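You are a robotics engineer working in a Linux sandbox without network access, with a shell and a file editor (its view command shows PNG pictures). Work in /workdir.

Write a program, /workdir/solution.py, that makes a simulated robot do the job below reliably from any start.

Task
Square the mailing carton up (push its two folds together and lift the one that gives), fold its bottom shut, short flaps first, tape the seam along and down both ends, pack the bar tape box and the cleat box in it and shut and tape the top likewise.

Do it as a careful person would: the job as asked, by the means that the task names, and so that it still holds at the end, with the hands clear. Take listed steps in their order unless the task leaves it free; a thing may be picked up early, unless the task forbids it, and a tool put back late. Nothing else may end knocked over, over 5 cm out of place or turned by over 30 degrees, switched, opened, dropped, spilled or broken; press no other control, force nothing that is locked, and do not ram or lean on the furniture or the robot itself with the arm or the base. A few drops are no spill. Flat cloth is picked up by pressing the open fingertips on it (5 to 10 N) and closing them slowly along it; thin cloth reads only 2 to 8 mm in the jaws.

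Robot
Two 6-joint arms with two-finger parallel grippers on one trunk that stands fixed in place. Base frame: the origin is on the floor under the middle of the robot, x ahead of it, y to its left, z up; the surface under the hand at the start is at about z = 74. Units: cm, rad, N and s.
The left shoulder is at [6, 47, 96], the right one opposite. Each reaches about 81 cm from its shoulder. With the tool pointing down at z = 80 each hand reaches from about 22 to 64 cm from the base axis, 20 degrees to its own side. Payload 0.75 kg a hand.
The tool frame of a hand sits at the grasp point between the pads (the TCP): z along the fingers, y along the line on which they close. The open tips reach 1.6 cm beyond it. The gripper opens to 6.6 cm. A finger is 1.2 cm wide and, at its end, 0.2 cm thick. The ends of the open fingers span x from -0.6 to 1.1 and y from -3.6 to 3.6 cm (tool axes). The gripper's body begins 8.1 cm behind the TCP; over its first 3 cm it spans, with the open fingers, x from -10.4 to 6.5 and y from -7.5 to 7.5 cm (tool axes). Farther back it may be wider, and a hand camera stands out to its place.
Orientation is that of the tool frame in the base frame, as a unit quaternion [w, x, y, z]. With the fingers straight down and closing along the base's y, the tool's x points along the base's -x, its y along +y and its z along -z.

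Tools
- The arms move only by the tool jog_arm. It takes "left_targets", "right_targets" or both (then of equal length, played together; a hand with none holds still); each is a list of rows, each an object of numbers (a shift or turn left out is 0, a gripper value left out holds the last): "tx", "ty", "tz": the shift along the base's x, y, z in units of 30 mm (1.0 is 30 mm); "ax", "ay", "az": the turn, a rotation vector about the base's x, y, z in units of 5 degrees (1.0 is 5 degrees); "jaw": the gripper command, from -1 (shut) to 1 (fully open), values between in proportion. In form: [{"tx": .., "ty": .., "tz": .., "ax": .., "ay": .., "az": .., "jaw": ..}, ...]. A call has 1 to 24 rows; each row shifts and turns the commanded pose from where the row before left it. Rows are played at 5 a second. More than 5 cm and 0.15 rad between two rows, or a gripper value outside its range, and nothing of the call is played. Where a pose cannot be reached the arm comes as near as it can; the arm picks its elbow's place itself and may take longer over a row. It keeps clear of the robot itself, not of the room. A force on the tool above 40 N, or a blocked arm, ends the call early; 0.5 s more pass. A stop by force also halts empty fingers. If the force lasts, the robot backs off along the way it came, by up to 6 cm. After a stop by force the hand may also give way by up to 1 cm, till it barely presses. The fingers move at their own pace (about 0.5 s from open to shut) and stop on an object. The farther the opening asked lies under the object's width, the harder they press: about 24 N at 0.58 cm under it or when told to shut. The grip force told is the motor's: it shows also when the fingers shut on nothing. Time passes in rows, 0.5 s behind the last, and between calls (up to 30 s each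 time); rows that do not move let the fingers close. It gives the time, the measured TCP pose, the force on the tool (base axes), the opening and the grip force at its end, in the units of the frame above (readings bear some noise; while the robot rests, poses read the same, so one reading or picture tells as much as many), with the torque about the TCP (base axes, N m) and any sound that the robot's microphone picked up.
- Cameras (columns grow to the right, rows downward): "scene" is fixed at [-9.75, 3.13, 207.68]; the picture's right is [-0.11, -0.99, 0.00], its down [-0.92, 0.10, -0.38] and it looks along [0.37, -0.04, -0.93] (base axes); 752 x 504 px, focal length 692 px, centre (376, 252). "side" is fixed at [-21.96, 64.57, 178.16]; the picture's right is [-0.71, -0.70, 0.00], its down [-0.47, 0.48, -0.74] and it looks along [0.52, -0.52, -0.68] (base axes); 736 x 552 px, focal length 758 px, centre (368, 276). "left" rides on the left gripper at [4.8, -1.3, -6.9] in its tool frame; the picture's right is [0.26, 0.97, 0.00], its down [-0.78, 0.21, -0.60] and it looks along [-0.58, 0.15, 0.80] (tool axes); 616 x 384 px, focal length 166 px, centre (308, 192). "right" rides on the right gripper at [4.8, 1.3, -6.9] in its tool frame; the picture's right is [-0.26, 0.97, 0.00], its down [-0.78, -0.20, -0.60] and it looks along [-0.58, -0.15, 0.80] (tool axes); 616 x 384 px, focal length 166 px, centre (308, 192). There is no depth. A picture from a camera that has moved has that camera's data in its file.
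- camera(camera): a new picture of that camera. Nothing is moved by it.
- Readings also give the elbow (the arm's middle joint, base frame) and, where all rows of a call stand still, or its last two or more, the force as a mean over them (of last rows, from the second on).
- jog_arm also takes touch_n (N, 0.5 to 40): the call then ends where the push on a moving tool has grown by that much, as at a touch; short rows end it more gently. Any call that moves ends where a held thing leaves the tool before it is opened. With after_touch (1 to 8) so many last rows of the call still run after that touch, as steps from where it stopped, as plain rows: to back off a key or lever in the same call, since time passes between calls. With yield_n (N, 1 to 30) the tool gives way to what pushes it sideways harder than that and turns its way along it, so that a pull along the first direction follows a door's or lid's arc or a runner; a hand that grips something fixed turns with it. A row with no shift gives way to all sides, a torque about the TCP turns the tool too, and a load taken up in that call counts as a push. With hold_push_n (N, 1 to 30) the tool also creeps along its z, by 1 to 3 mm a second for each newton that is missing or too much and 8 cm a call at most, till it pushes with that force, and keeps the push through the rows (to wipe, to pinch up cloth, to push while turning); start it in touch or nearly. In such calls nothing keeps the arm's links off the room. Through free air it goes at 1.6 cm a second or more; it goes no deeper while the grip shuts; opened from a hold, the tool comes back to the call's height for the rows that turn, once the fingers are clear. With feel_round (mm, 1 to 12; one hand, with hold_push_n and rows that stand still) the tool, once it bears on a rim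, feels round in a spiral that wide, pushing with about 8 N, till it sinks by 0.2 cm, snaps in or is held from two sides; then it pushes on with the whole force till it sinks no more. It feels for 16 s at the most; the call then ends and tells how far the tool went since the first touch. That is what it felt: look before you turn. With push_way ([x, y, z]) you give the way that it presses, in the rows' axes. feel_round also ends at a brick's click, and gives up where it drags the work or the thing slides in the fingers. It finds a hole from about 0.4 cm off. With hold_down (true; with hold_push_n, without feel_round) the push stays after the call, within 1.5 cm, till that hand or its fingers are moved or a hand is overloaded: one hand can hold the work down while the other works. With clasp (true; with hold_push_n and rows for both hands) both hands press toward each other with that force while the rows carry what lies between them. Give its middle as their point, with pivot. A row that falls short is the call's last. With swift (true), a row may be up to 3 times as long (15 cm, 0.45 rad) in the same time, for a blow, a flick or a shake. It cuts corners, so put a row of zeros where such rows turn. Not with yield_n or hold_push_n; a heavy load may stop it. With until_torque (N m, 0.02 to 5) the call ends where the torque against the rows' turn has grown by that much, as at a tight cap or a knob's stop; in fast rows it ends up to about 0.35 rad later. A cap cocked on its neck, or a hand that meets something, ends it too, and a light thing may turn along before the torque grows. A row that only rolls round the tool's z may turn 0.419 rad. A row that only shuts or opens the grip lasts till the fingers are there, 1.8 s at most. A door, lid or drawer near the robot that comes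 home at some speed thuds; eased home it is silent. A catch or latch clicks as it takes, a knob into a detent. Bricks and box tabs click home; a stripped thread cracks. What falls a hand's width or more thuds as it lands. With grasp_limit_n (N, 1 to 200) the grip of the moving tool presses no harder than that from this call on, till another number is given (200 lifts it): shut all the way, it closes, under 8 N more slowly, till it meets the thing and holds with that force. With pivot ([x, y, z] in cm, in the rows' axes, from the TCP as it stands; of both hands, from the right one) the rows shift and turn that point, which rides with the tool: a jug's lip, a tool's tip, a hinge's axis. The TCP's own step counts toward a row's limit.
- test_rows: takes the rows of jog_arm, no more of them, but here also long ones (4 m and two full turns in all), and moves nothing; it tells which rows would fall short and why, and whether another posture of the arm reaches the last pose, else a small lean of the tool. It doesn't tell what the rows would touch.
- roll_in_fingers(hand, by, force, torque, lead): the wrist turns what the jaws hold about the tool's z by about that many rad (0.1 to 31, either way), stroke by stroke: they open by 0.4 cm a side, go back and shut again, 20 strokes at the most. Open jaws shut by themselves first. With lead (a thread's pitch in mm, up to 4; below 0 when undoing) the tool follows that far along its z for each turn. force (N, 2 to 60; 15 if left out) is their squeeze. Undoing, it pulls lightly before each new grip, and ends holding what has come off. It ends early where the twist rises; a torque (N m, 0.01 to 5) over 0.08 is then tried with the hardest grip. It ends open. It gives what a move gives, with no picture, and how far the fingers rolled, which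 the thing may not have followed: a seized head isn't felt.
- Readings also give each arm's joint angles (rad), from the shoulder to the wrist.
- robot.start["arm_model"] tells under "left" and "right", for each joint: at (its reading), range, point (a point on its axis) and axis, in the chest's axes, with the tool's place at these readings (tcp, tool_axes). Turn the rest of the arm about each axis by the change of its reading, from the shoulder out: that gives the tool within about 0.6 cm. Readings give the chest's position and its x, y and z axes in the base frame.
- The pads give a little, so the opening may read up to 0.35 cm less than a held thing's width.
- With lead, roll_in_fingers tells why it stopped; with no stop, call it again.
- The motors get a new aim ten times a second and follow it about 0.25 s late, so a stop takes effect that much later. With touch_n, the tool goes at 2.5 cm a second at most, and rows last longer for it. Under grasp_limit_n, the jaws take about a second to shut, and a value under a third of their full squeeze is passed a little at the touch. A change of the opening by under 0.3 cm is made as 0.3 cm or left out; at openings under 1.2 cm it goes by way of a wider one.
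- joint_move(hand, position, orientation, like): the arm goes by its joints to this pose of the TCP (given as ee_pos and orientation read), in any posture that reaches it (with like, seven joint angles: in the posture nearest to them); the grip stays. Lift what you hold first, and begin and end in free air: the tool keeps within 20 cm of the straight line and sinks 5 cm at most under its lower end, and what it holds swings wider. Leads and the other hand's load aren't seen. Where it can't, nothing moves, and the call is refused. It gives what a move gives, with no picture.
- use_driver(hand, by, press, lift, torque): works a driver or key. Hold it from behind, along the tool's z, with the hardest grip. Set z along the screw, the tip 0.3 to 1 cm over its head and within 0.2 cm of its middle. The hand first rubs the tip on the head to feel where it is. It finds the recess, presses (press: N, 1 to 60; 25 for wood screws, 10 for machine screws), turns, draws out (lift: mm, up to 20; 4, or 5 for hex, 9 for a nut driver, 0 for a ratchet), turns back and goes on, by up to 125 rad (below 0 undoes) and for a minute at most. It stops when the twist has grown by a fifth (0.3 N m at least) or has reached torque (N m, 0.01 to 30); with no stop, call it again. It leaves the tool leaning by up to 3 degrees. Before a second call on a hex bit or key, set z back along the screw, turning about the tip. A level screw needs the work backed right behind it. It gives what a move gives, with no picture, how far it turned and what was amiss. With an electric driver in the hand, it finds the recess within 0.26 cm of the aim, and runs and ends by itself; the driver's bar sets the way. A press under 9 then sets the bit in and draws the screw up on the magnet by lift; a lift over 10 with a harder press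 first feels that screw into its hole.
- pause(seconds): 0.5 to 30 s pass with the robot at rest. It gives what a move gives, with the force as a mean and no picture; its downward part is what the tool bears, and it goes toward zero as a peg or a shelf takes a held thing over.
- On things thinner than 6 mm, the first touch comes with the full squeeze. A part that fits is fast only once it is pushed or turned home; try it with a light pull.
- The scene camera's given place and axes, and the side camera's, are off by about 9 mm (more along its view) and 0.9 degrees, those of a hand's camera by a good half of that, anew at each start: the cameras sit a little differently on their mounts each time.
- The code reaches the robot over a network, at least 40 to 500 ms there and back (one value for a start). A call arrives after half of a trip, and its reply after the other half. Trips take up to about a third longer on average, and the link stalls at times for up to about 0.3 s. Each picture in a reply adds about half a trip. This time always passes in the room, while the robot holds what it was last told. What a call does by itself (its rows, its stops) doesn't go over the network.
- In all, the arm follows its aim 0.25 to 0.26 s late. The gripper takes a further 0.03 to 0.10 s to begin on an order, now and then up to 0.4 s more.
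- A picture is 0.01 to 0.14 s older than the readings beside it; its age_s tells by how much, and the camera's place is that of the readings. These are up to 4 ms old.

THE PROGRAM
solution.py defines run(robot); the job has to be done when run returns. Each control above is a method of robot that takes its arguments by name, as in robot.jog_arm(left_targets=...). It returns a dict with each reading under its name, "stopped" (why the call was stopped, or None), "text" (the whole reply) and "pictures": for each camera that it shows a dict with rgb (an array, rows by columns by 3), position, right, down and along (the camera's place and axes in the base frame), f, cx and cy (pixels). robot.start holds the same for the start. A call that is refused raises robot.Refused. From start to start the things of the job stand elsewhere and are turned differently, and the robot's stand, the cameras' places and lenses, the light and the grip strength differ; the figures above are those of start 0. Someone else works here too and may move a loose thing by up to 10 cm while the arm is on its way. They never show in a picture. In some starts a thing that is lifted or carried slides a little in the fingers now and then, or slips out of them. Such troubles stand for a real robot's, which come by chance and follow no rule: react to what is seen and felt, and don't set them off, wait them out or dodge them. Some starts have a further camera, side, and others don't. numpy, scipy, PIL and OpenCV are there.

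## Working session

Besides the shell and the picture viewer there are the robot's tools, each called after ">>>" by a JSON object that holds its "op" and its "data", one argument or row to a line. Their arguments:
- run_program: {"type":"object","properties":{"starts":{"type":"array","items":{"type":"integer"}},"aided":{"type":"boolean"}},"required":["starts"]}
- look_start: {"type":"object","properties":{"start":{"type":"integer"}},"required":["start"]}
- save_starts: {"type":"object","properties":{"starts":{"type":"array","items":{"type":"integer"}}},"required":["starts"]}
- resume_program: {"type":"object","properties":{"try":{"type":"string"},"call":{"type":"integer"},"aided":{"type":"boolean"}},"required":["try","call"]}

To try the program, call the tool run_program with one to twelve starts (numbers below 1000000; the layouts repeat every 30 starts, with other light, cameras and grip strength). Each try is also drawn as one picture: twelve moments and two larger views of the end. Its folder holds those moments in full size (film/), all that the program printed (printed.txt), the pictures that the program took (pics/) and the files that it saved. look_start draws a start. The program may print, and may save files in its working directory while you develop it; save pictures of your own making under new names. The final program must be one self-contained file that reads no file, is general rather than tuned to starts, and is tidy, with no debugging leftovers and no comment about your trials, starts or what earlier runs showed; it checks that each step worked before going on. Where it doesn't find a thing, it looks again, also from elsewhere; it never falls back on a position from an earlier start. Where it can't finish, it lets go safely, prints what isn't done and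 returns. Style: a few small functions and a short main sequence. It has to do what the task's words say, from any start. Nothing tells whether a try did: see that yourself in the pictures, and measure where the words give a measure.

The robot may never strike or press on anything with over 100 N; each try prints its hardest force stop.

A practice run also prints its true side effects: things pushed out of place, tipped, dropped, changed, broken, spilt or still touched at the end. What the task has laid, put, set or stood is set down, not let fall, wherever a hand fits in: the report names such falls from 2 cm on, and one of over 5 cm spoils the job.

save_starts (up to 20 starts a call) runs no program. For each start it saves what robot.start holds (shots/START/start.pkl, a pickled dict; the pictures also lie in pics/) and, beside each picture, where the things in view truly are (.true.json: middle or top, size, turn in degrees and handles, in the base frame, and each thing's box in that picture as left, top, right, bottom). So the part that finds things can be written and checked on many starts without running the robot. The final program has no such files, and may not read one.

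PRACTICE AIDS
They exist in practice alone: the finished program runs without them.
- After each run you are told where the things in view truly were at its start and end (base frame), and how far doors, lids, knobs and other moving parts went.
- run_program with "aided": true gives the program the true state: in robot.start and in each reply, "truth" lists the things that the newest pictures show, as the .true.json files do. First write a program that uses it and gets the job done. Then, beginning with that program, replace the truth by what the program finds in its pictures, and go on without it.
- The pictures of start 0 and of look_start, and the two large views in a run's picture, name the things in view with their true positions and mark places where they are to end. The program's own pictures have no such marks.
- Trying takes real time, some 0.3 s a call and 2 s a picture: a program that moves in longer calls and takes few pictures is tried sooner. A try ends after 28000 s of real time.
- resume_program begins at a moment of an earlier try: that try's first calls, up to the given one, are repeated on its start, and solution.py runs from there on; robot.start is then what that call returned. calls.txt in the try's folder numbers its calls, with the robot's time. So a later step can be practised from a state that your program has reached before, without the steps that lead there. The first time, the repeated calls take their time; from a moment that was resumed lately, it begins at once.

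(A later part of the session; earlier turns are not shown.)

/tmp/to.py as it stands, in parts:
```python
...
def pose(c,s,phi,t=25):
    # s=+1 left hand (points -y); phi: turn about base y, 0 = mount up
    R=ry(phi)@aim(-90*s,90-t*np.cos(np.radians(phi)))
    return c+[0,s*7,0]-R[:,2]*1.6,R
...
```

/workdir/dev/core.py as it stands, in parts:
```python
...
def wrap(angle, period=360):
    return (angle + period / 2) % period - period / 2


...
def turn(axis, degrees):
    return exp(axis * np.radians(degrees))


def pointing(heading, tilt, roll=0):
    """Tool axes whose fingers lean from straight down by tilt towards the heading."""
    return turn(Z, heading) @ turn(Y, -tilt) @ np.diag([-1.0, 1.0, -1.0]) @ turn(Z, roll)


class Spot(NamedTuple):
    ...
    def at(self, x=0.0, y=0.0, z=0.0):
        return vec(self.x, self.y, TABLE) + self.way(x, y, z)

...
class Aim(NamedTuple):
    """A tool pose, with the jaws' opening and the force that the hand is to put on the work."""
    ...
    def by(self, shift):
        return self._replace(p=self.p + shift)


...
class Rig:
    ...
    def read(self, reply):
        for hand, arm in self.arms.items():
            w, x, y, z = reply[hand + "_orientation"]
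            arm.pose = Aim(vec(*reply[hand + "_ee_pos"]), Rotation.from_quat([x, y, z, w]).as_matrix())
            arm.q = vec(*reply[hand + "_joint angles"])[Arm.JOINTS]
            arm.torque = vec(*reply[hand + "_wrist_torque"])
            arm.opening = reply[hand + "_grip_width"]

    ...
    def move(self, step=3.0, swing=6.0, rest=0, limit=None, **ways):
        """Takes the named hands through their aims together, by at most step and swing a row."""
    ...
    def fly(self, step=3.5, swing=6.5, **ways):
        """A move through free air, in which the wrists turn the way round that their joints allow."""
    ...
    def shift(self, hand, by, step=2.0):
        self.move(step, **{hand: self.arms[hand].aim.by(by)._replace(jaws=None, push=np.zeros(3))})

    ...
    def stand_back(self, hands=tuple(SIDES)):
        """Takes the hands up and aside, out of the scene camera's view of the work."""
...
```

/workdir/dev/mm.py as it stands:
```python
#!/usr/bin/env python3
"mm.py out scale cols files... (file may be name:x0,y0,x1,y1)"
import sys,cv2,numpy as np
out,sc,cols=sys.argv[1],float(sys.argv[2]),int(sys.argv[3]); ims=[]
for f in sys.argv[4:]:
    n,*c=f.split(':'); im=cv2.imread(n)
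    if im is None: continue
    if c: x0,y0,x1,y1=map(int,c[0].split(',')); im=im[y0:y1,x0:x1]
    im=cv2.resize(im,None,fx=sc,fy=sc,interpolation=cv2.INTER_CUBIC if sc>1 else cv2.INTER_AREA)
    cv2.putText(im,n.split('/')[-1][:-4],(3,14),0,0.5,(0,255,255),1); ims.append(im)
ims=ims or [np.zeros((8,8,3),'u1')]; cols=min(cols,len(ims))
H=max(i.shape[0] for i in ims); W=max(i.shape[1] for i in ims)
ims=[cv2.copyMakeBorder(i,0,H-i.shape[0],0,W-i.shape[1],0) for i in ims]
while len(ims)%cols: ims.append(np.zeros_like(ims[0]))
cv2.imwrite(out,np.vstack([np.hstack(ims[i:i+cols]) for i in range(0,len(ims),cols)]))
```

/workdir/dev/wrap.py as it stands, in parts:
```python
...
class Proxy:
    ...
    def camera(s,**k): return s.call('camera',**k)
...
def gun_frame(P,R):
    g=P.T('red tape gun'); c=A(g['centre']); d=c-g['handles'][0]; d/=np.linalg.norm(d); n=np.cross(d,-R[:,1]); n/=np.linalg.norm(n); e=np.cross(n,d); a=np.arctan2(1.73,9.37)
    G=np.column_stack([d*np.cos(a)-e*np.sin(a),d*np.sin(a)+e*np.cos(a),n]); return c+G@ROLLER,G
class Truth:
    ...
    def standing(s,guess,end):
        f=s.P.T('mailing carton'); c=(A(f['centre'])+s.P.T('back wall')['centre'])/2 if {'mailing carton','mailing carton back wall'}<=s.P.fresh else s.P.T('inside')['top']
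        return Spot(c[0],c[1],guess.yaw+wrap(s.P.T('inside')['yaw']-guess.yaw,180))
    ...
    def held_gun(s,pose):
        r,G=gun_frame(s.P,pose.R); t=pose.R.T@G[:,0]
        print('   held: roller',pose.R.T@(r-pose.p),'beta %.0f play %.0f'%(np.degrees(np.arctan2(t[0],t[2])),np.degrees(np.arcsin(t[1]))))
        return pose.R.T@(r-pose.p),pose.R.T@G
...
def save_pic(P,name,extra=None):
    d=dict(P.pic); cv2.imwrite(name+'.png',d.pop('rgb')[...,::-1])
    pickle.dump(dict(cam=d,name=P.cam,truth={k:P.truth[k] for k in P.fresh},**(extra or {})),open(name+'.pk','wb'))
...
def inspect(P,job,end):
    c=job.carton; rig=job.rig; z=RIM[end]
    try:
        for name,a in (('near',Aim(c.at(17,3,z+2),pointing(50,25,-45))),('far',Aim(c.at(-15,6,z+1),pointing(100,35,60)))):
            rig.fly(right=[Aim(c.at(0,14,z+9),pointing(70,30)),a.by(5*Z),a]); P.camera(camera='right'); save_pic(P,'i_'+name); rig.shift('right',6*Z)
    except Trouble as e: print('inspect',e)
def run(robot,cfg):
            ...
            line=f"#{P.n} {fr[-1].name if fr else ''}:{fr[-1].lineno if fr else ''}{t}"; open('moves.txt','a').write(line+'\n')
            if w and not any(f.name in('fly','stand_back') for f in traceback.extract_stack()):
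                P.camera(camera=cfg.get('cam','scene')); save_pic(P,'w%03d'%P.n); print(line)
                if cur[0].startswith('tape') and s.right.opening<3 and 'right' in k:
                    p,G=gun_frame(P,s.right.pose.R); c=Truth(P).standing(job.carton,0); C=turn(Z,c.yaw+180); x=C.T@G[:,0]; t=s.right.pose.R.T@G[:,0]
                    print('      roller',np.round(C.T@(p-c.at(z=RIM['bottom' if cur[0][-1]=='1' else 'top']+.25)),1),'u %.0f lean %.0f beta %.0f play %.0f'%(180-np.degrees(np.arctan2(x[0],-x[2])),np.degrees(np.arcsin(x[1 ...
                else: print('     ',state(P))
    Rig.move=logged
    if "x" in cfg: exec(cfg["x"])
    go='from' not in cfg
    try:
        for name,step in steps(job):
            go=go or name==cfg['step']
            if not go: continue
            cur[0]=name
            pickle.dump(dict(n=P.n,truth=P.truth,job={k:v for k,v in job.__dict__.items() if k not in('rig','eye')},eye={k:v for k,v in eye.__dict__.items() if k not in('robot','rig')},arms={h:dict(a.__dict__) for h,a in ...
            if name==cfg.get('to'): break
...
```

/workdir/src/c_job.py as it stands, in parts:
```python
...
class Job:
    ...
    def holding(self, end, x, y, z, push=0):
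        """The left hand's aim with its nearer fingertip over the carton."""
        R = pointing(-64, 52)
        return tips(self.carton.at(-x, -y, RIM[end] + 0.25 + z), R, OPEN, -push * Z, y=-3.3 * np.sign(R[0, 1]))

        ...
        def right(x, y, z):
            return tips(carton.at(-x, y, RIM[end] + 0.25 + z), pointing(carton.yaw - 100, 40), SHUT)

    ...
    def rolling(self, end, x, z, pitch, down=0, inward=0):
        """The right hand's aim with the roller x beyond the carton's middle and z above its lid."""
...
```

View /workdir/m.png

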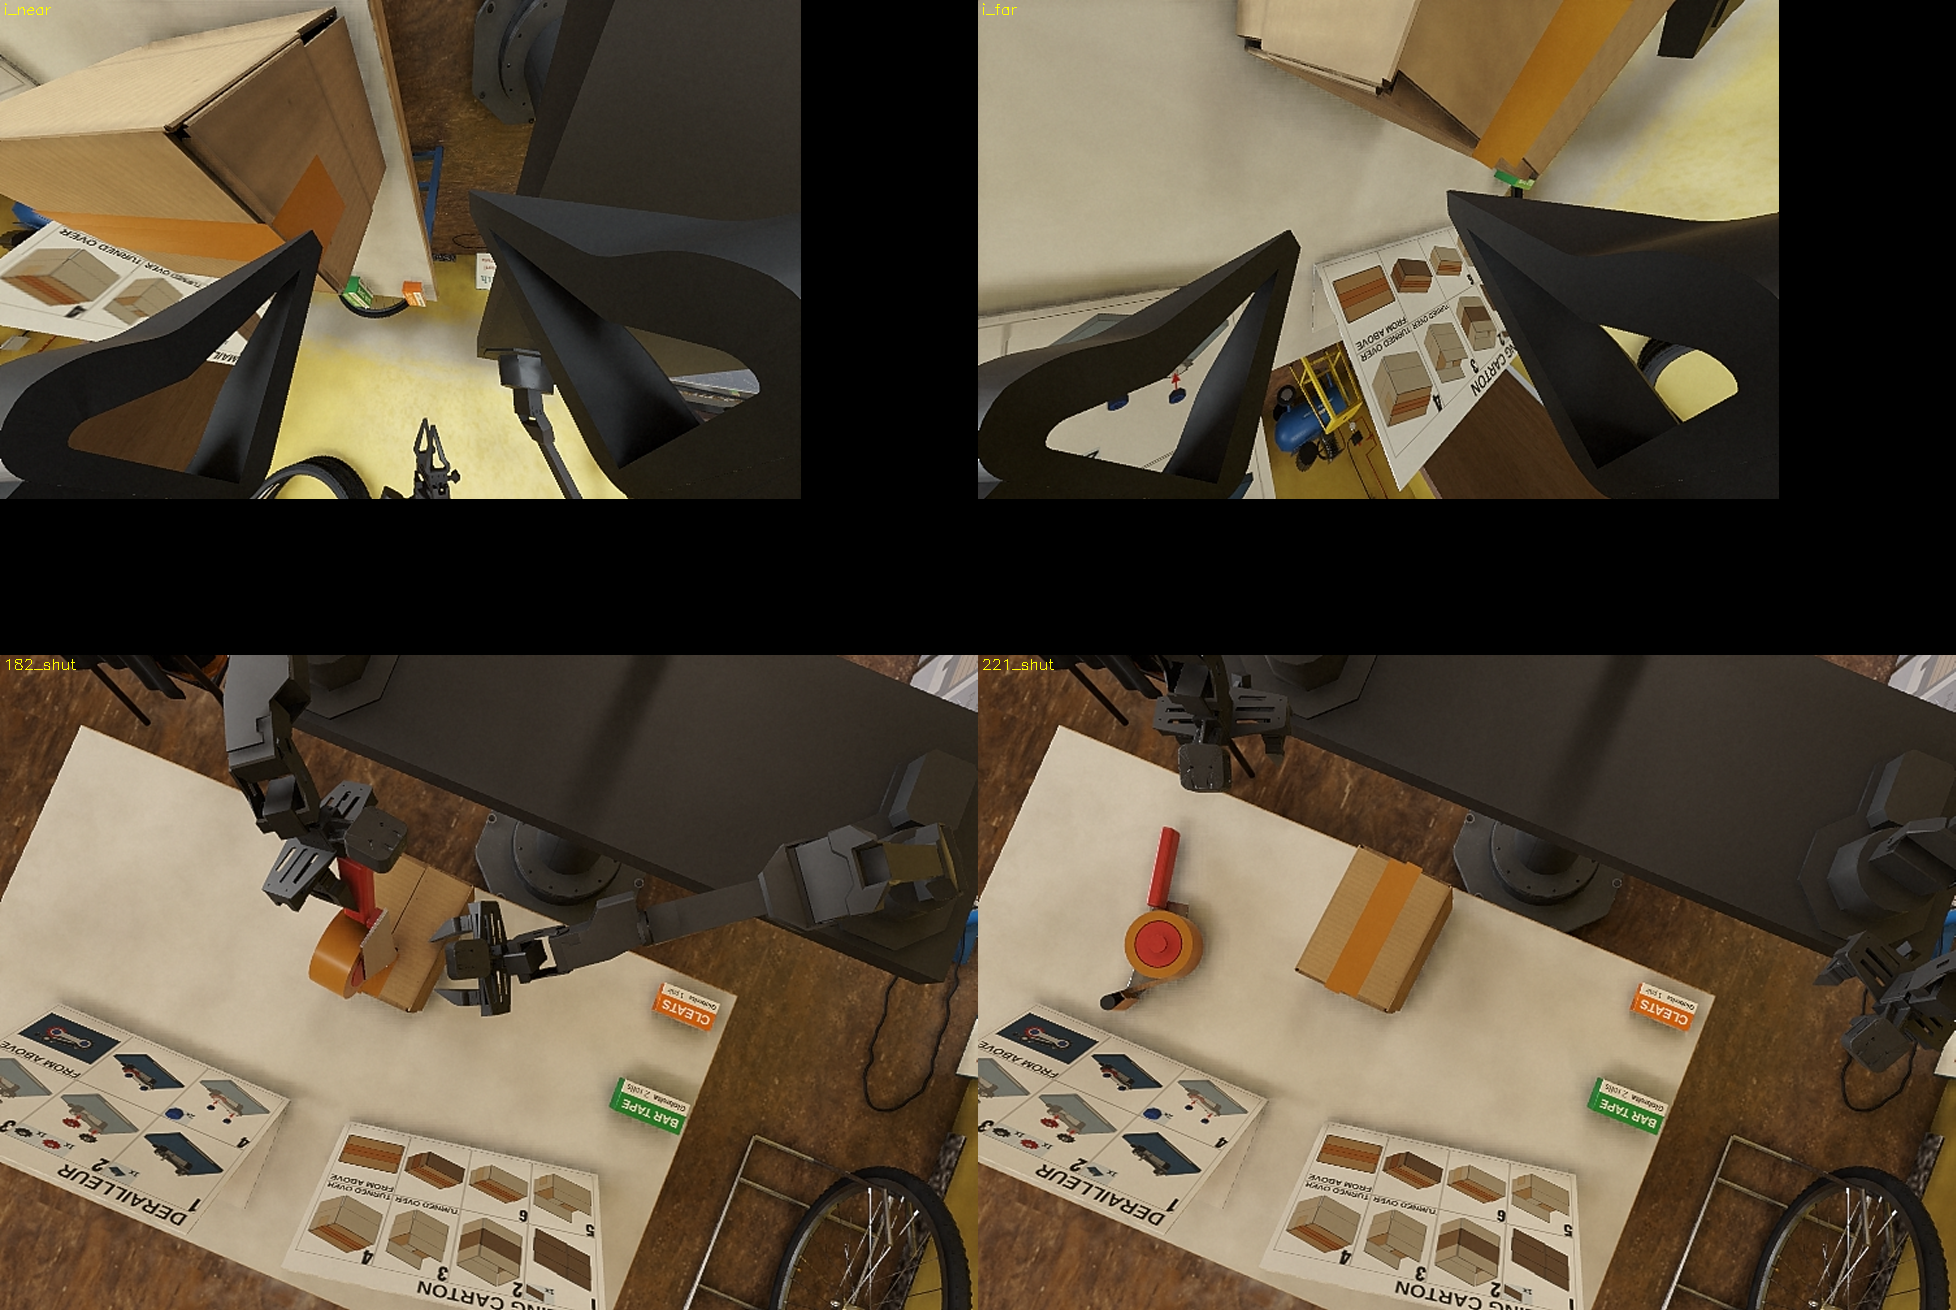

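```bash
cd /workdir && d=$(dev/last); python3 dev/mm.py m.png 4 3 $d/i_far.png:340,60,480,180 $d/221_shut.png:235,135,375,285 $d/i_near.png:170,90,310,240; python3 -c "
from PIL import Image
im=Image.open('$d/film.png'); print(im.size)"; ls $d/film
```

```text
(1280, 1000)
00_286s.png
01_330s.png
02_336s.png
03_341s.png
04_350s.png
05_360s.png
06_364s.png
07_375s.png
08_381s.png
09_386s.png
10_397s.png
11_446s.png
```

View /workdir/m.png

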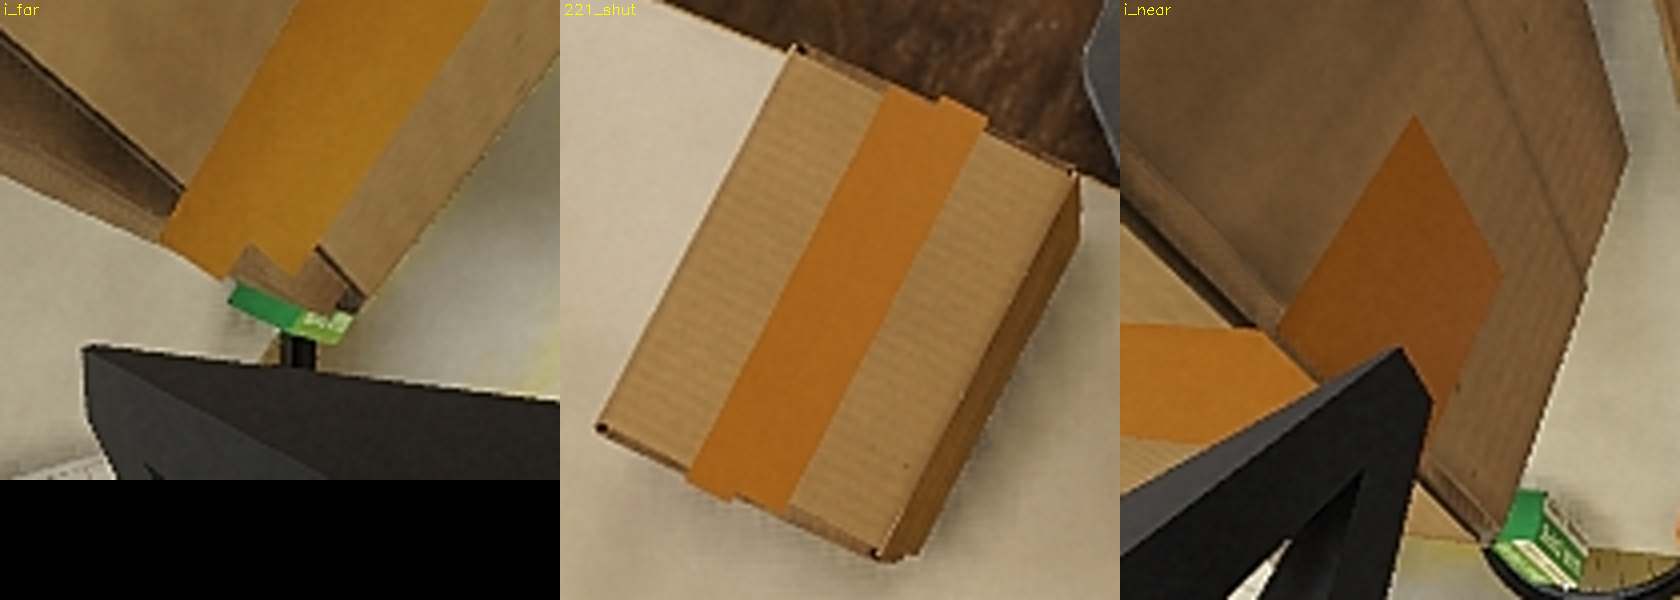

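```bash
cd /workdir && python3 - <<'E'
s=open('dev/wrap.py').read()
s=s.replace("('far',Aim(c.at(-15,6,z+1),pointing(100,35,60)))","('far',Aim(c.at(-20,4,z+1),pointing(190,-30)))")
s=s.replace("rig.fly(right=[Aim(c.at(0,14,z+9),pointing(70,30)),a.by(5*Z),a]); P.camera(camera='right'); save_pic(P,'i_'+name); rig.shift('right',6*Z)","rig.fly(right=[Aim(c.at(0,14,z+9),pointing(70,30)),a.by(7*Z),a]); P.camera(camera='right'); save_pic(P,'i_'+name); rig.shift('right',7*Z)")
s=s.replace("    except Trouble as e: print('inspect',e)","        rig.stand_back(['right'])\n    except Trouble as e: print('inspect',e)")
s=s.replace('if "x" in cfg: exec(cfg["x"])','if "x" in cfg: exec(cfg["x"],globals(),dict(job=job,P=P,rig=job.rig))')
open('dev/wrap.py','w').write(s)
E
dev/prep from=068:over to=pack watch=over "x=inspect(P,job,'bottom')"
```

```text
resume 068_start1 call 221
```

>>> {"op": "resume_program", "data": {
  "try": "068_start1",
  "call": 221,
  "aided": true
}}

```text
start 1: the program ran to its end; ended at 493 s after 22 calls; force stops 0; side effects: none; picture: runs/069_start1/film.png
truly, at the start (base frame, cm): mailing carton middle [45.1, -15.7, 74.2], turned -55.0 degrees; bar tape box middle [57.0, 7.0, 76.5], turned -90.0 degrees; mailing carton inside top [41.4, -18.3, 81.3], turned -55.0 degrees; cleat box middle [42.5, 4.6, 75.5], turned -46.0 degrees; mailing carton back bottom flap middle [46.1, -32.2, 75.1], turned to 0.0 degrees (shut 90.0, open 0.0); mailing carton back wall middle [53.2, -27.2, 75.1], turned to 178.0 degrees (shut 90.0, open 0.0); mailing carton front bottom flap middle [38.0, -20.7, 74.2], turned to 0.0 degrees (shut 90.0, open 0.0); mailing carton left bottom flap middle [36.6, -18.0, 74.8], turned to 0.0 degrees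 (shut 90.0, open 0.0); mailing carton left wall middle [43.3, -13.3, 74.8], turned to 2.0 degrees (shut 90.0, open 0.0); mailing carton back top flap middle [60.2, -22.2, 75.1], turned to 0.0 degrees (shut 90.0, open 0.0); red tape gun middle [53.7, -53.2, 76.9], turned 15.0 degrees; mailing carton front top flap middle [52.1, -10.8, 74.2], turned to 0.0 degrees (shut 90.0, open 0.0); mailing carton left top flap middle [50.1, -8.5, 74.8], turned to 0.0 degrees (shut 90.0, open 0.0)
truly, at the end (base frame, cm): mailing carton middle [40.1, -14.8, 79.2], turned 171.0 degrees; bar tape box middle [52.6, 27.1, 76.5], turned -89.0 degrees; mailing carton inside top [41.2, -7.7, 74.8], turned 171.0 degrees; cleat box middle [35.4, 27.0, 75.5], turned -89.0 degrees; mailing carton front top flap middle [40.1, -14.7, 87.9], turned to 0.9 degrees (shut 90.0, open 0.0); mailing carton right top flap middle [31.4, -6.2, 87.5], turned to 0.0 degrees (shut 90.0, open 0.0); red tape gun middle [54.1, -53.6, 76.9], turned 13.0 degrees; mailing carton left top flap middle [51.5, -9.2, 87.5], turned to 0.7 degrees (shut 90.0, open 0.0); mailing carton right wall middle [31.4, -6.2, 79.2], turned to 92.6 degrees (shut 90.0, open 0.0); mailing carton front bottom flap middle [40.7, -11.3, 74.2], turned to 90.2 degrees (shut 90.0, open 0.0); mailing carton right bottom flap middle [34.9, -6.9, 74.6], turned to 90.0 degrees (shut 90.0, open 0.0); mailing carton back top flap middle [42.9, -0.7, 87.9], turned to 0.2 degrees (shut 90.0, open 0.0); mailing carton left wall middle [51.6, -9.2, 79.2], turned to 92.6 degrees (shut 90.0, open 0.0)
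truly, parts that move: mailing carton back bottom flap turns from 90 (shut) to 0 (open) degrees: 0 at the start, 0 to 90.4 on the way, 90.3 at the end; mailing carton back wall turns from 90 (shut) to 0 (open) degrees: 178 at the start, 87.4 to 178 on the way, 87.4 at the end; mailing carton front bottom flap turns from 90 (shut) to 0 (open) degrees: 0 at the start, 0 to 90.4 on the way, 90.2 at the end; mailing carton left bottom flap turns from 90 (shut) to 0 (open) degrees: 0 at the start, 0 to 90.4 on the way, 90 at the end; mailing carton left wall turns from 90 (shut) to 0 (open) degrees: 2 at the start, 2 to 92.6 on the way, 92.6 at the end; mailing carton back top flap turns from 90 (shut) to 0 (open) degrees: 0 at the start, -0.1 to 0.7 on the way, 0.2 at the end; mailing carton front top flap turns from 90 (shut) to 0 (open) degrees: 0 at the start, 0 to 1.5 on the way, 0.9 at the end; mailing carton left top flap turns from 90 (shut) to 0 (open) degrees: 0 at the start, 0 to 0.7 on the way, 0.7 at the end
```

```bash
cd /workdir && dev/log; d=$(dev/last); python3 dev/mm.py m.png 0.8 3 $d/i_far.png $d/w*.png $d/*_standing.png
```

```text
== over 230 t 458.0 real 19
#233 turn_over:690 L [ 43.2 -10.9  83.1] d[-0.2 -0.2 -0.1] F[0. 9. 2.] T[-0.15 -0.01 -0.12] w2.04 R [ 42.2 -28.   83. ] d[ 0.1  0.2 -0.1] F[-5. -9.  6.] T[-0.02 -0.01 -0.1 ] w2.04 box [42.5, -26.2, 86.1] yaw -5 tilt 90 wall 92.6 b:90,91,90,90 t:0,0,1,0
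#236 turn_over:691 L [39.9  0.6 88.4] d[-0.1 -0.2 -0.4] F[ 6.  1. -8.] T[0.35 0.03 0.01] w2.04 R [ 40.3 -16.9  88.5] d[ 0.3 -0.1 -0.2] F[ -4. -10.   5.] T[ 0.08  0.12 -0.09] w2.04 box [40.3, -14.8, 85.2] yaw 173 tilt 87 wall 92.6 b:90,90,90,90 t:1,0,1,0
#238 turn_over:692 L [40.2  3.8 84. ] d[0.2 0.  0.2] F[ 5. -4. -7.] T[0.12 0.1  0.12] w2.02 R [ 39.9 -19.8  83.2] d[-0.1  0.  -0.5] F[ 5.  2. -7.] T[-0.11  0.   -0.11] w2.04 box [40.1, -14.8, 79.2] yaw 171 tilt 90 wall 92.6 b:90,90,90,90 t:1,0,1,0
#240 turn_over:693 L [40.4  8.6 97.2] d[ 0.4 -0.2  0.4] F[ 5. -3. -4.] T[-0.09 -0.07 -0.02] w2.02 R [ 40.2 -24.6  96.3] d[ 0.2  0.2 -0.5] F[ 5.  2. -5.] T[-0.09 -0.1  -0.18] w2.04 box [40.1, -14.8, 79.2] yaw 171 tilt 90 wall 92.6 b:90,90,90,90 t:1,0,1,0
 see 243 standing (41.2, -7.7, 171.0) box [40.1, -14.8, 79.2] yaw 171 tilt 90 wall 92.6 b:90,90,90,90 t:1,0,1,0
end 243 real 59
```

View /workdir/m.png

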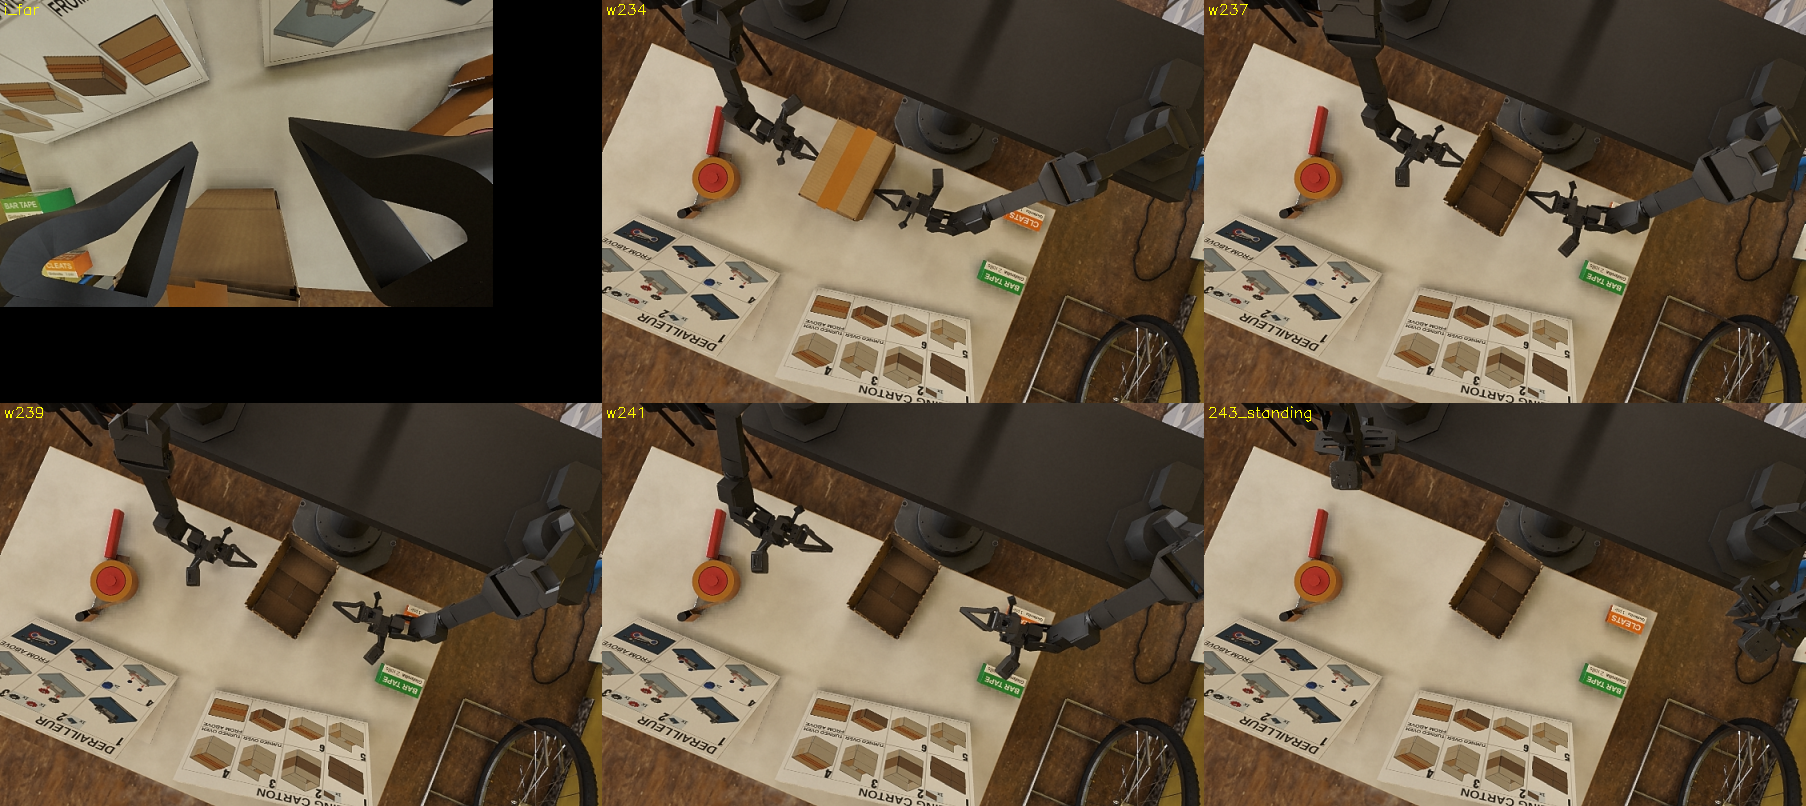

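```bash
cd /workdir && grep -A1 -E "meet_wall|tape:" runs/065_start1/log.txt | cut -c1-150 | head -24; grep -A1 -E "meet_wall" runs/066_start1/log.txt | cut -c1-150 | head -12; ls runs/045*/ runs/046*/ runs/048*/ runs/049*/ | head -120 | tr '\n' ' '
```

```text
#158 tape:622 R [ 50.8 -22.6 106.8] d[ 1.2 -1.2  0.2] F[16.  1. -3.] T[-0.05 -0.84  0.15] w2.24
      roller [11.6 -0.7 -5.2] u 162 lean 4 beta 35 play -4 (42.8, -19.5, 176.0)
#160 tape:623 R [ 50.1 -22.3 111.2] d[ 1.2 -1.   0. ] F[ 7. -0. -9.] T[ 0.05 -0.96 -0.03] w2.24
      roller [11.7 -0.4 -0.6] u 159 lean 4 beta 35 play -5 (42.8, -19.5, 176.0)
#162 tape:624 R [ 48.4 -22.  112.5] d[ 1.1 -0.8  0.9] F[13.  2.  3.] T[-0.01 -0.47 -0.06] w2.24
      roller [11.   0.2  1. ] u 156 lean 5 beta 34 play -4 (42.8, -19.5, 176.0)
#164 tape:625 R [ 41.1 -20.8 112.6] d[ 0.4 -0.1  1.4] F[8. 2. 3.] T[ 0.02 -0.09  0.13] w2.22
      roller [4.1 1.4 1.3] u 155 lean 7 beta 33 play -3 (42.8, -19.4, 176.0)
#166 tape:626 L [ 44.9 -11.9  92.3] d[ 0.3 -0.  -0.1] F[ 2. -1. 18.] T[-0.3   0.62 -0.07] w6.6
      box [42.5, -26.6, 86.1] yaw -4 tilt 90 wall 92.5 b:90,91,89,90 t:0,0,1,0
#168 tape:628 R [ 29.4 -20.  111.5] d[ 0.1 -0.1  1.3] F[5. 3. 2.] T[-0.09  0.13  0.05] w2.18
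      roller [-4.8  1.4  1.3] u 147 lean 7 beta 33 play -1 (42.8, -19.4, 176.0)
#170 tape:629 R [ 14.7 -18.8 104.2] d[ 0.1 -0.3  1.1] F[2. 0. 0.] T[-0.14  0.53  0.06] w2.16
      roller [-12.3   1.2  -0.7] u 122 lean 6 beta 32 play 2 (42.8, -19.4, 176.0)
#172 tape:630 R [ 18.8 -18.8 105.4] d[-0.9  0.1  1. ] F[-10.   5.  -3.] T[-0.06  1.43 -0.34] w2.28
      roller [-11.6   2.7  -1. ] u 127 lean 6 beta 31 play 7 (44.9, -19.3, 179.0)
#174 tape:631 R [ 19.1 -18.7 100. ] d[-1.   0.2  1. ] F[-10.  -0.   2.] T[-0.14  1.21 -0.13] w2.28
      roller [-11.6   2.7  -6.2] u 126 lean 6 beta 32 play 7 (45.4, -19.3, 179.0)
#176 tape:632 R [ 24.8 -19.7 106. ] d[-0.2 -0.2  0.6] F[-5. -2. -8.] T[ 0.1   0.14 -0.08] w2.24
      roller [-16.6   2.4  -5.8] u 160 lean 7 beta 31 play 7 (45.4, -19.3, 179.0)
#178 tape:633 R [ 20.8 -19.  117.6] d[-0.   0.3  0.8] F[ -4.  -3. -10.] T[ 0.11  0.13 -0.08] w2.24
      roller [-22.2   2.9   5.6] u 164 lean 7 beta 31 play 6 (45.4, -19.3, 179.0)
#162 meet_wall:618 R [ 56.3 -21.5 106.1] d[ 0.2 -0.  -0.6] F[17.  5. -1.] T[-0.01  0.3   0.17] w2.16
      roller [14.5 -0.2 -6.2] u 168 lean 2 beta 27 play 1 (42.8, -19.5, 176.0)
#164 meet_wall:621 R [ 54.3 -21.5 106.2] d[ 0.2 -0.1 -0.5] F[15.  4. -1.] T[-0.01  0.3   0.09] w2.16
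      roller [12.6 -0.  -6.1] u 168 lean 3 beta 26 play 1 (42.8, -19.5, 176.0)
#166 meet_wall:621 R [ 53.6 -21.4 106.3] d[ 0.2 -0.1 -0.5] F[13.  4. -1.] T[-0.01  0.28  0.15] w2.16
      roller [11.9 -0.2 -6. ] u 168 lean 2 beta 27 play 1 (42.8, -19.5, 176.0)
#168 meet_wall:621 R [ 53.1 -21.6 106.4] d[ 0.4 -0.4 -0.3] F[15.  4. -2.] T[0.01 0.02 0.08] w2.16
      roller [11.6 -0.4 -5.8] u 168 lean 2 beta 27 play 1 (42.8, -19.5, 176.0)
#170 meet_wall:621 R [ 52.8 -21.9 106.7] d[ 0.8 -0.7 -0. ] F[16.  4. -1.] T[ 0.1  -0.41  0.  ] w2.16
      roller [11.6 -0.7 -5.5] u 167 lean 3 beta 27 play 1 (42.8, -19.5, 176.0)
#172 meet_wall:621 R [ 52.4 -22.1 106.8] d[ 1.1 -1.   0.1] F[17.  4. -0.] T[ 0.07 -0.75 -0.02] w2.16
      roller [11.8 -0.6 -5.3] u 165 lean 3 beta 26 play -1 (42.8, -19.5, 175.0)
runs/045_start0/: calls.txt film film.png log.pkl log.txt pics printed.txt s0.json s0.png s1.json s1.png s2.json s2.png s3.json s3.png s4.json s4.png s5.json s5.png s6.json s6.png s7.json s7.png s8.json s8.png solution.py  runs/046_start0/: calls.txt film film.png log.pkl log.txt pics printed.txt s0.json s0.png s1.json s1.png s2.json s2.png s3.json s3.png s4.json s4.png s5.json s5.png s6.json s6.png s7.json s7.png solution.py  runs/048_start0/: c0.json c0.png c1.json c1.png calls.txt film film.png log.pkl log.txt pics printed.txt r1.json r1.png r2.json r2.png s0.json s0.png s1.json s1.png solution.py  runs/049_start0/: c7.json c7.png calls.txt film film.png log.pkl log.txt pics printed.txt s0.json s0.png s1.json s1.png s2.json s2.png s3.json s3.png s4.json s4.png s5.json s5.png s6.json s6.png s7.json s7.png solution.py 
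```

```bash
cd /workdir && r=runs/068_start1; b=200,150,400,330; python3 dev/mm.py m.png 2.4 4 $r/w169.png:$b $r/w171.png:$b $r/w173.png:$b $r/w175.png:$b runs/066_start1/w177.png:$b runs/066_start1/w179.png:$b runs/066_start1/w181.png:$b runs/066_start1/221_shut.png:$b
```

```text
(no output)
```

View /workdir/m.png

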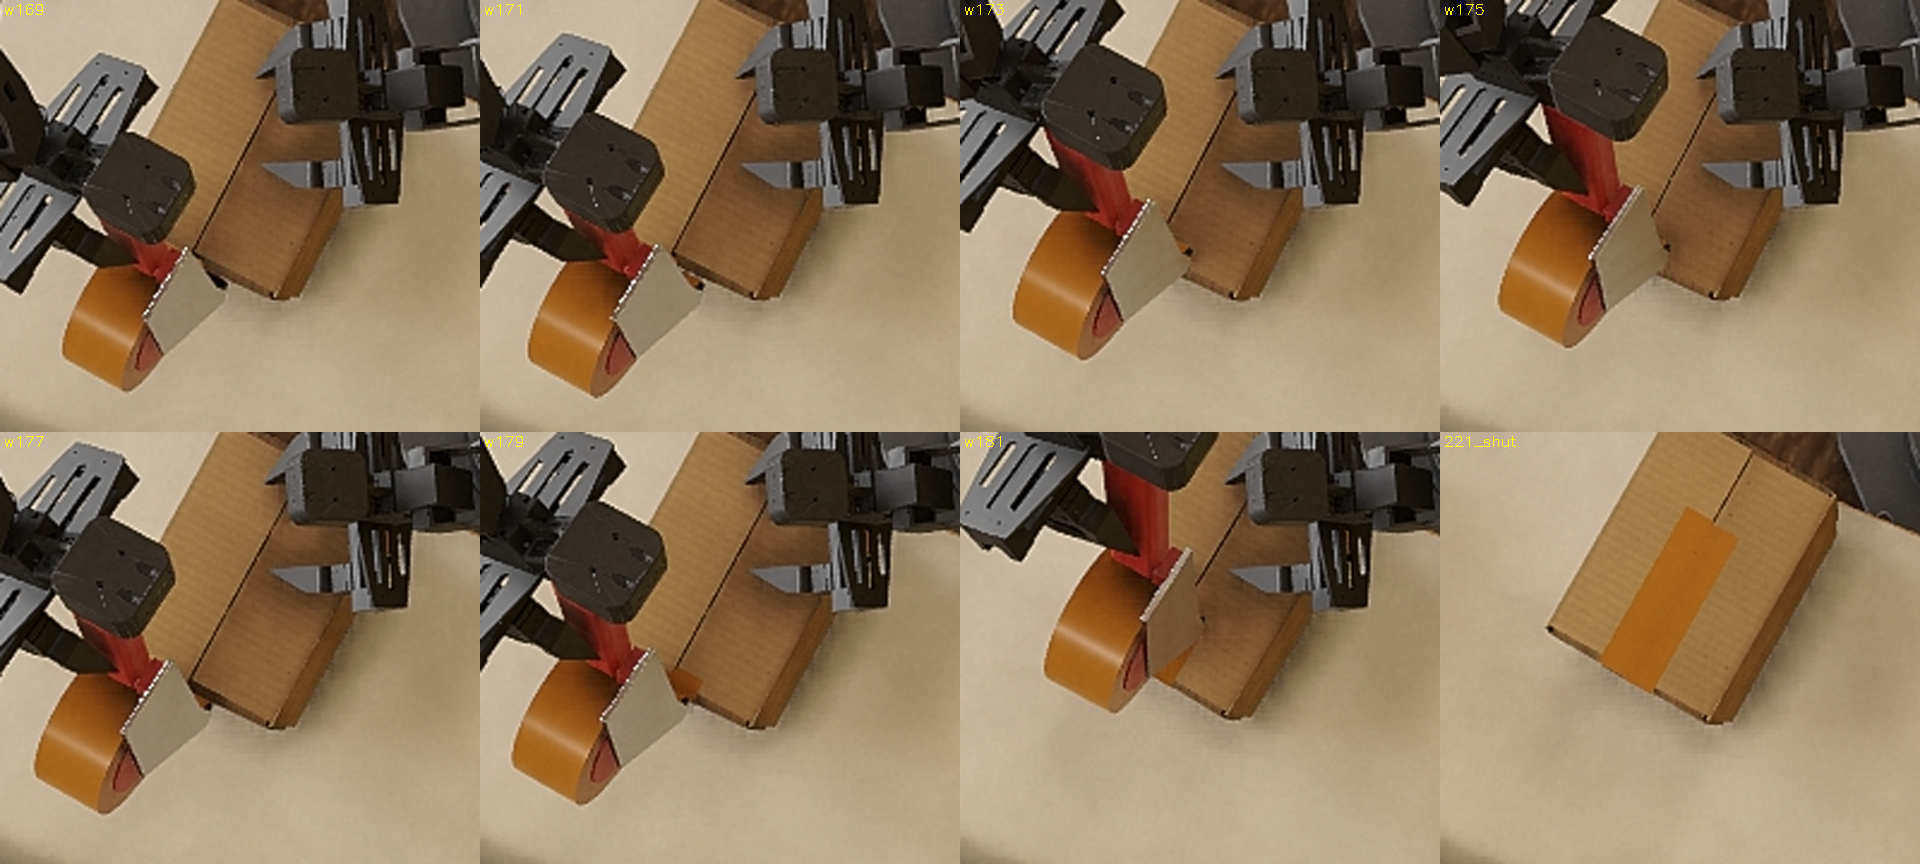

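```bash
cd /workdir && r=runs/065_start1; b=200,130,400,330; python3 dev/mm.py m.png 2.4 4 $r/w161.png:$b $r/w163.png:$b $r/w165.png:$b $r/w169.png:$b $r/w171.png:$b $r/w173.png:$b $r/w177.png:$b $(ls $r/*_shut.png | tail -1):$b; cat runs/045_start0/log.txt | cut -c1-220 | tail -20
```

```text
 #265 roller [ 2.48 -0.53 18.62] u 144 lean -1 beta 36 play 1 d [-0.26  0.08  0.83] F [5.93 4.92 1.1 ] w 2.17 
0 #268 roller [11.1  -0.15 17.77] u 135 lean 1 beta 36 play -2 d [ 0.21 -0.39  1.08] F [3.5  1.88 2.74] w 2.2 
1 #270 roller [ 5.51 -0.51 17.87] u 134 lean 0 beta 36 play -2 d [ 0.29 -0.44  1.1 ] F [ 9.88  4.47 -0.19] w 2.26 
2 #272 roller [ 2.35 -1.58 21.1 ] u 141 lean -4 beta 40 play 2 d [-0.49  0.08  0.22] F [-0.06  0.08 -9.37] w 2.17 
3 #274 roller [ 8.22 -0.26 15.11] u 141 lean -0 beta 36 play 2 d [-0.65 -0.06 -0.15] F [-6.51 -3.45 -6.28] w 2.17 
4 #276 roller [ 8.69  0.29 21.79] u 140 lean 1 beta 36 play 2 d [-0.33  0.13 -0.09] F [-0.44 -0.01 -9.35] w 2.17 
5 #279 roller [ 6.02  0.09 16.06] u 166 lean 1 beta 35 play -3 d [ 0.69 -0.55  0.22] F [14.08  3.9  -0.1 ] w 2.23 
6 #281 roller [ 3.46  1.   22.44] u 171 lean 2 beta 34 play 0 d [0.02 0.15 0.3 ] F [ -8.82  -5.11 -11.86] w 2.17 
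7 #284 roller [ 6.08 -1.78 16.96] u 119 lean -2 beta 39 play 1 d [-0.18 -0.39  0.86] F [ 6.49  6.71 -4.21] w 2.17 
8 #286 roller [ 4.62 -0.59 21.5 ] u 131 lean -1 beta 37 play 2 d [-0.53  0.08  0.13] F [-4.67 -4.99 -8.9 ] w 2.17 
   box  [34.1, -27.2, 86.1] -6.0 90 wall [92.3, 92.5]  bottom:l90,r90,f90,b90 top:l0,r-0,f2,b-0 in [34.9, -20.1, 90.6]
```

View /workdir/m.png

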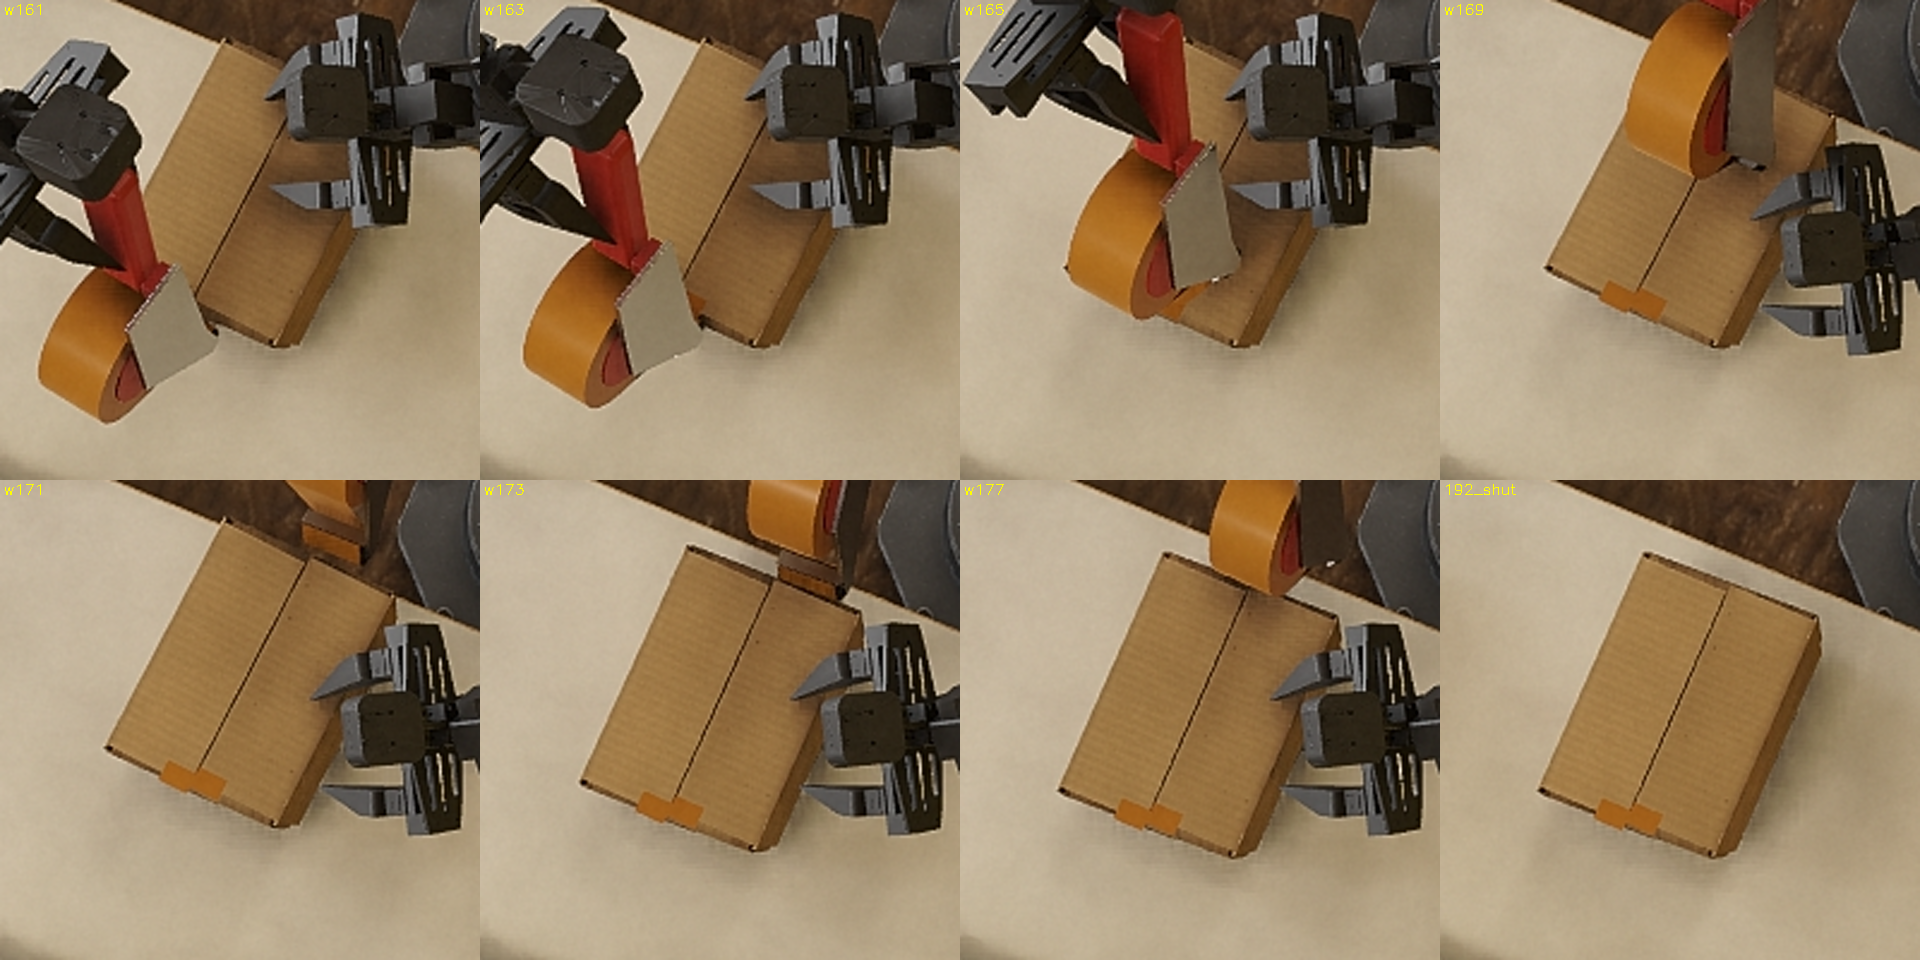

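```bash
cd /workdir && cat > dev/x1.py <<'E'
def exp1(job,P):
    from wrap import save_pic,gun_frame,Truth,rnd
    rig=job.rig; end='bottom'
    rig.move(1.0,left=job.holding(end,-5.5,-1.7,0,push=24))
    def roll(*points): rig.move(1.0,3.0,rest=2,right=[job.rolling(end,*p) for p in points])
    def rep(t):
        P.camera(camera='scene'); save_pic(P,t)
        p,G=gun_frame(P,rig.right.pose.R); c=Truth(P).standing(job.carton,0); C=turn(Z,c.yaw+180); x=C.T@G[:,0]; tt=rig.right.pose.R.T@G[:,0]
        print(t,'T',rig.right.torque,'roller',np.round(C.T@(p-c.at(z=RIM[end]+.25)),1),'u %.0f lean %.0f play %.0f'%(180-np.degrees(np.arctan2(x[0],-x[2])),np.degrees(np.arcsin(x[1])),np.degrees(np.arcsin(tt[1]))),rnd(c),'L',P.last['left_force'])
    job.held_gun=job.eye.held_gun(rig.right.pose)
    rig.fly(2,4.5,right=[job.rolling(end,15,-3,168).by(-18*Y),job.rolling(end,15,-3,168)])
    job.held_gun=job.eye.held_gun(rig.right.pose)
    for i,(dx,f) in enumerate(((0,3),(0.7,4),(1.5,5),(2.5,6),(3.3,7))):
        roll((13,-4,172),(11-dx,-4,172,0,f)); rep('p%d'%i)
        roll((11-dx,-3,172,0,f))
        roll((13,-3,172),(17,-3,172)); rep('q%d'%i)
E
dev/prep from=067:tape1 to=tape1 "x=exec(open('/workdir/dev/x1.py').read(),globals()); exp1(job,P)"
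```

```text
resume 067_start1 call 151
```

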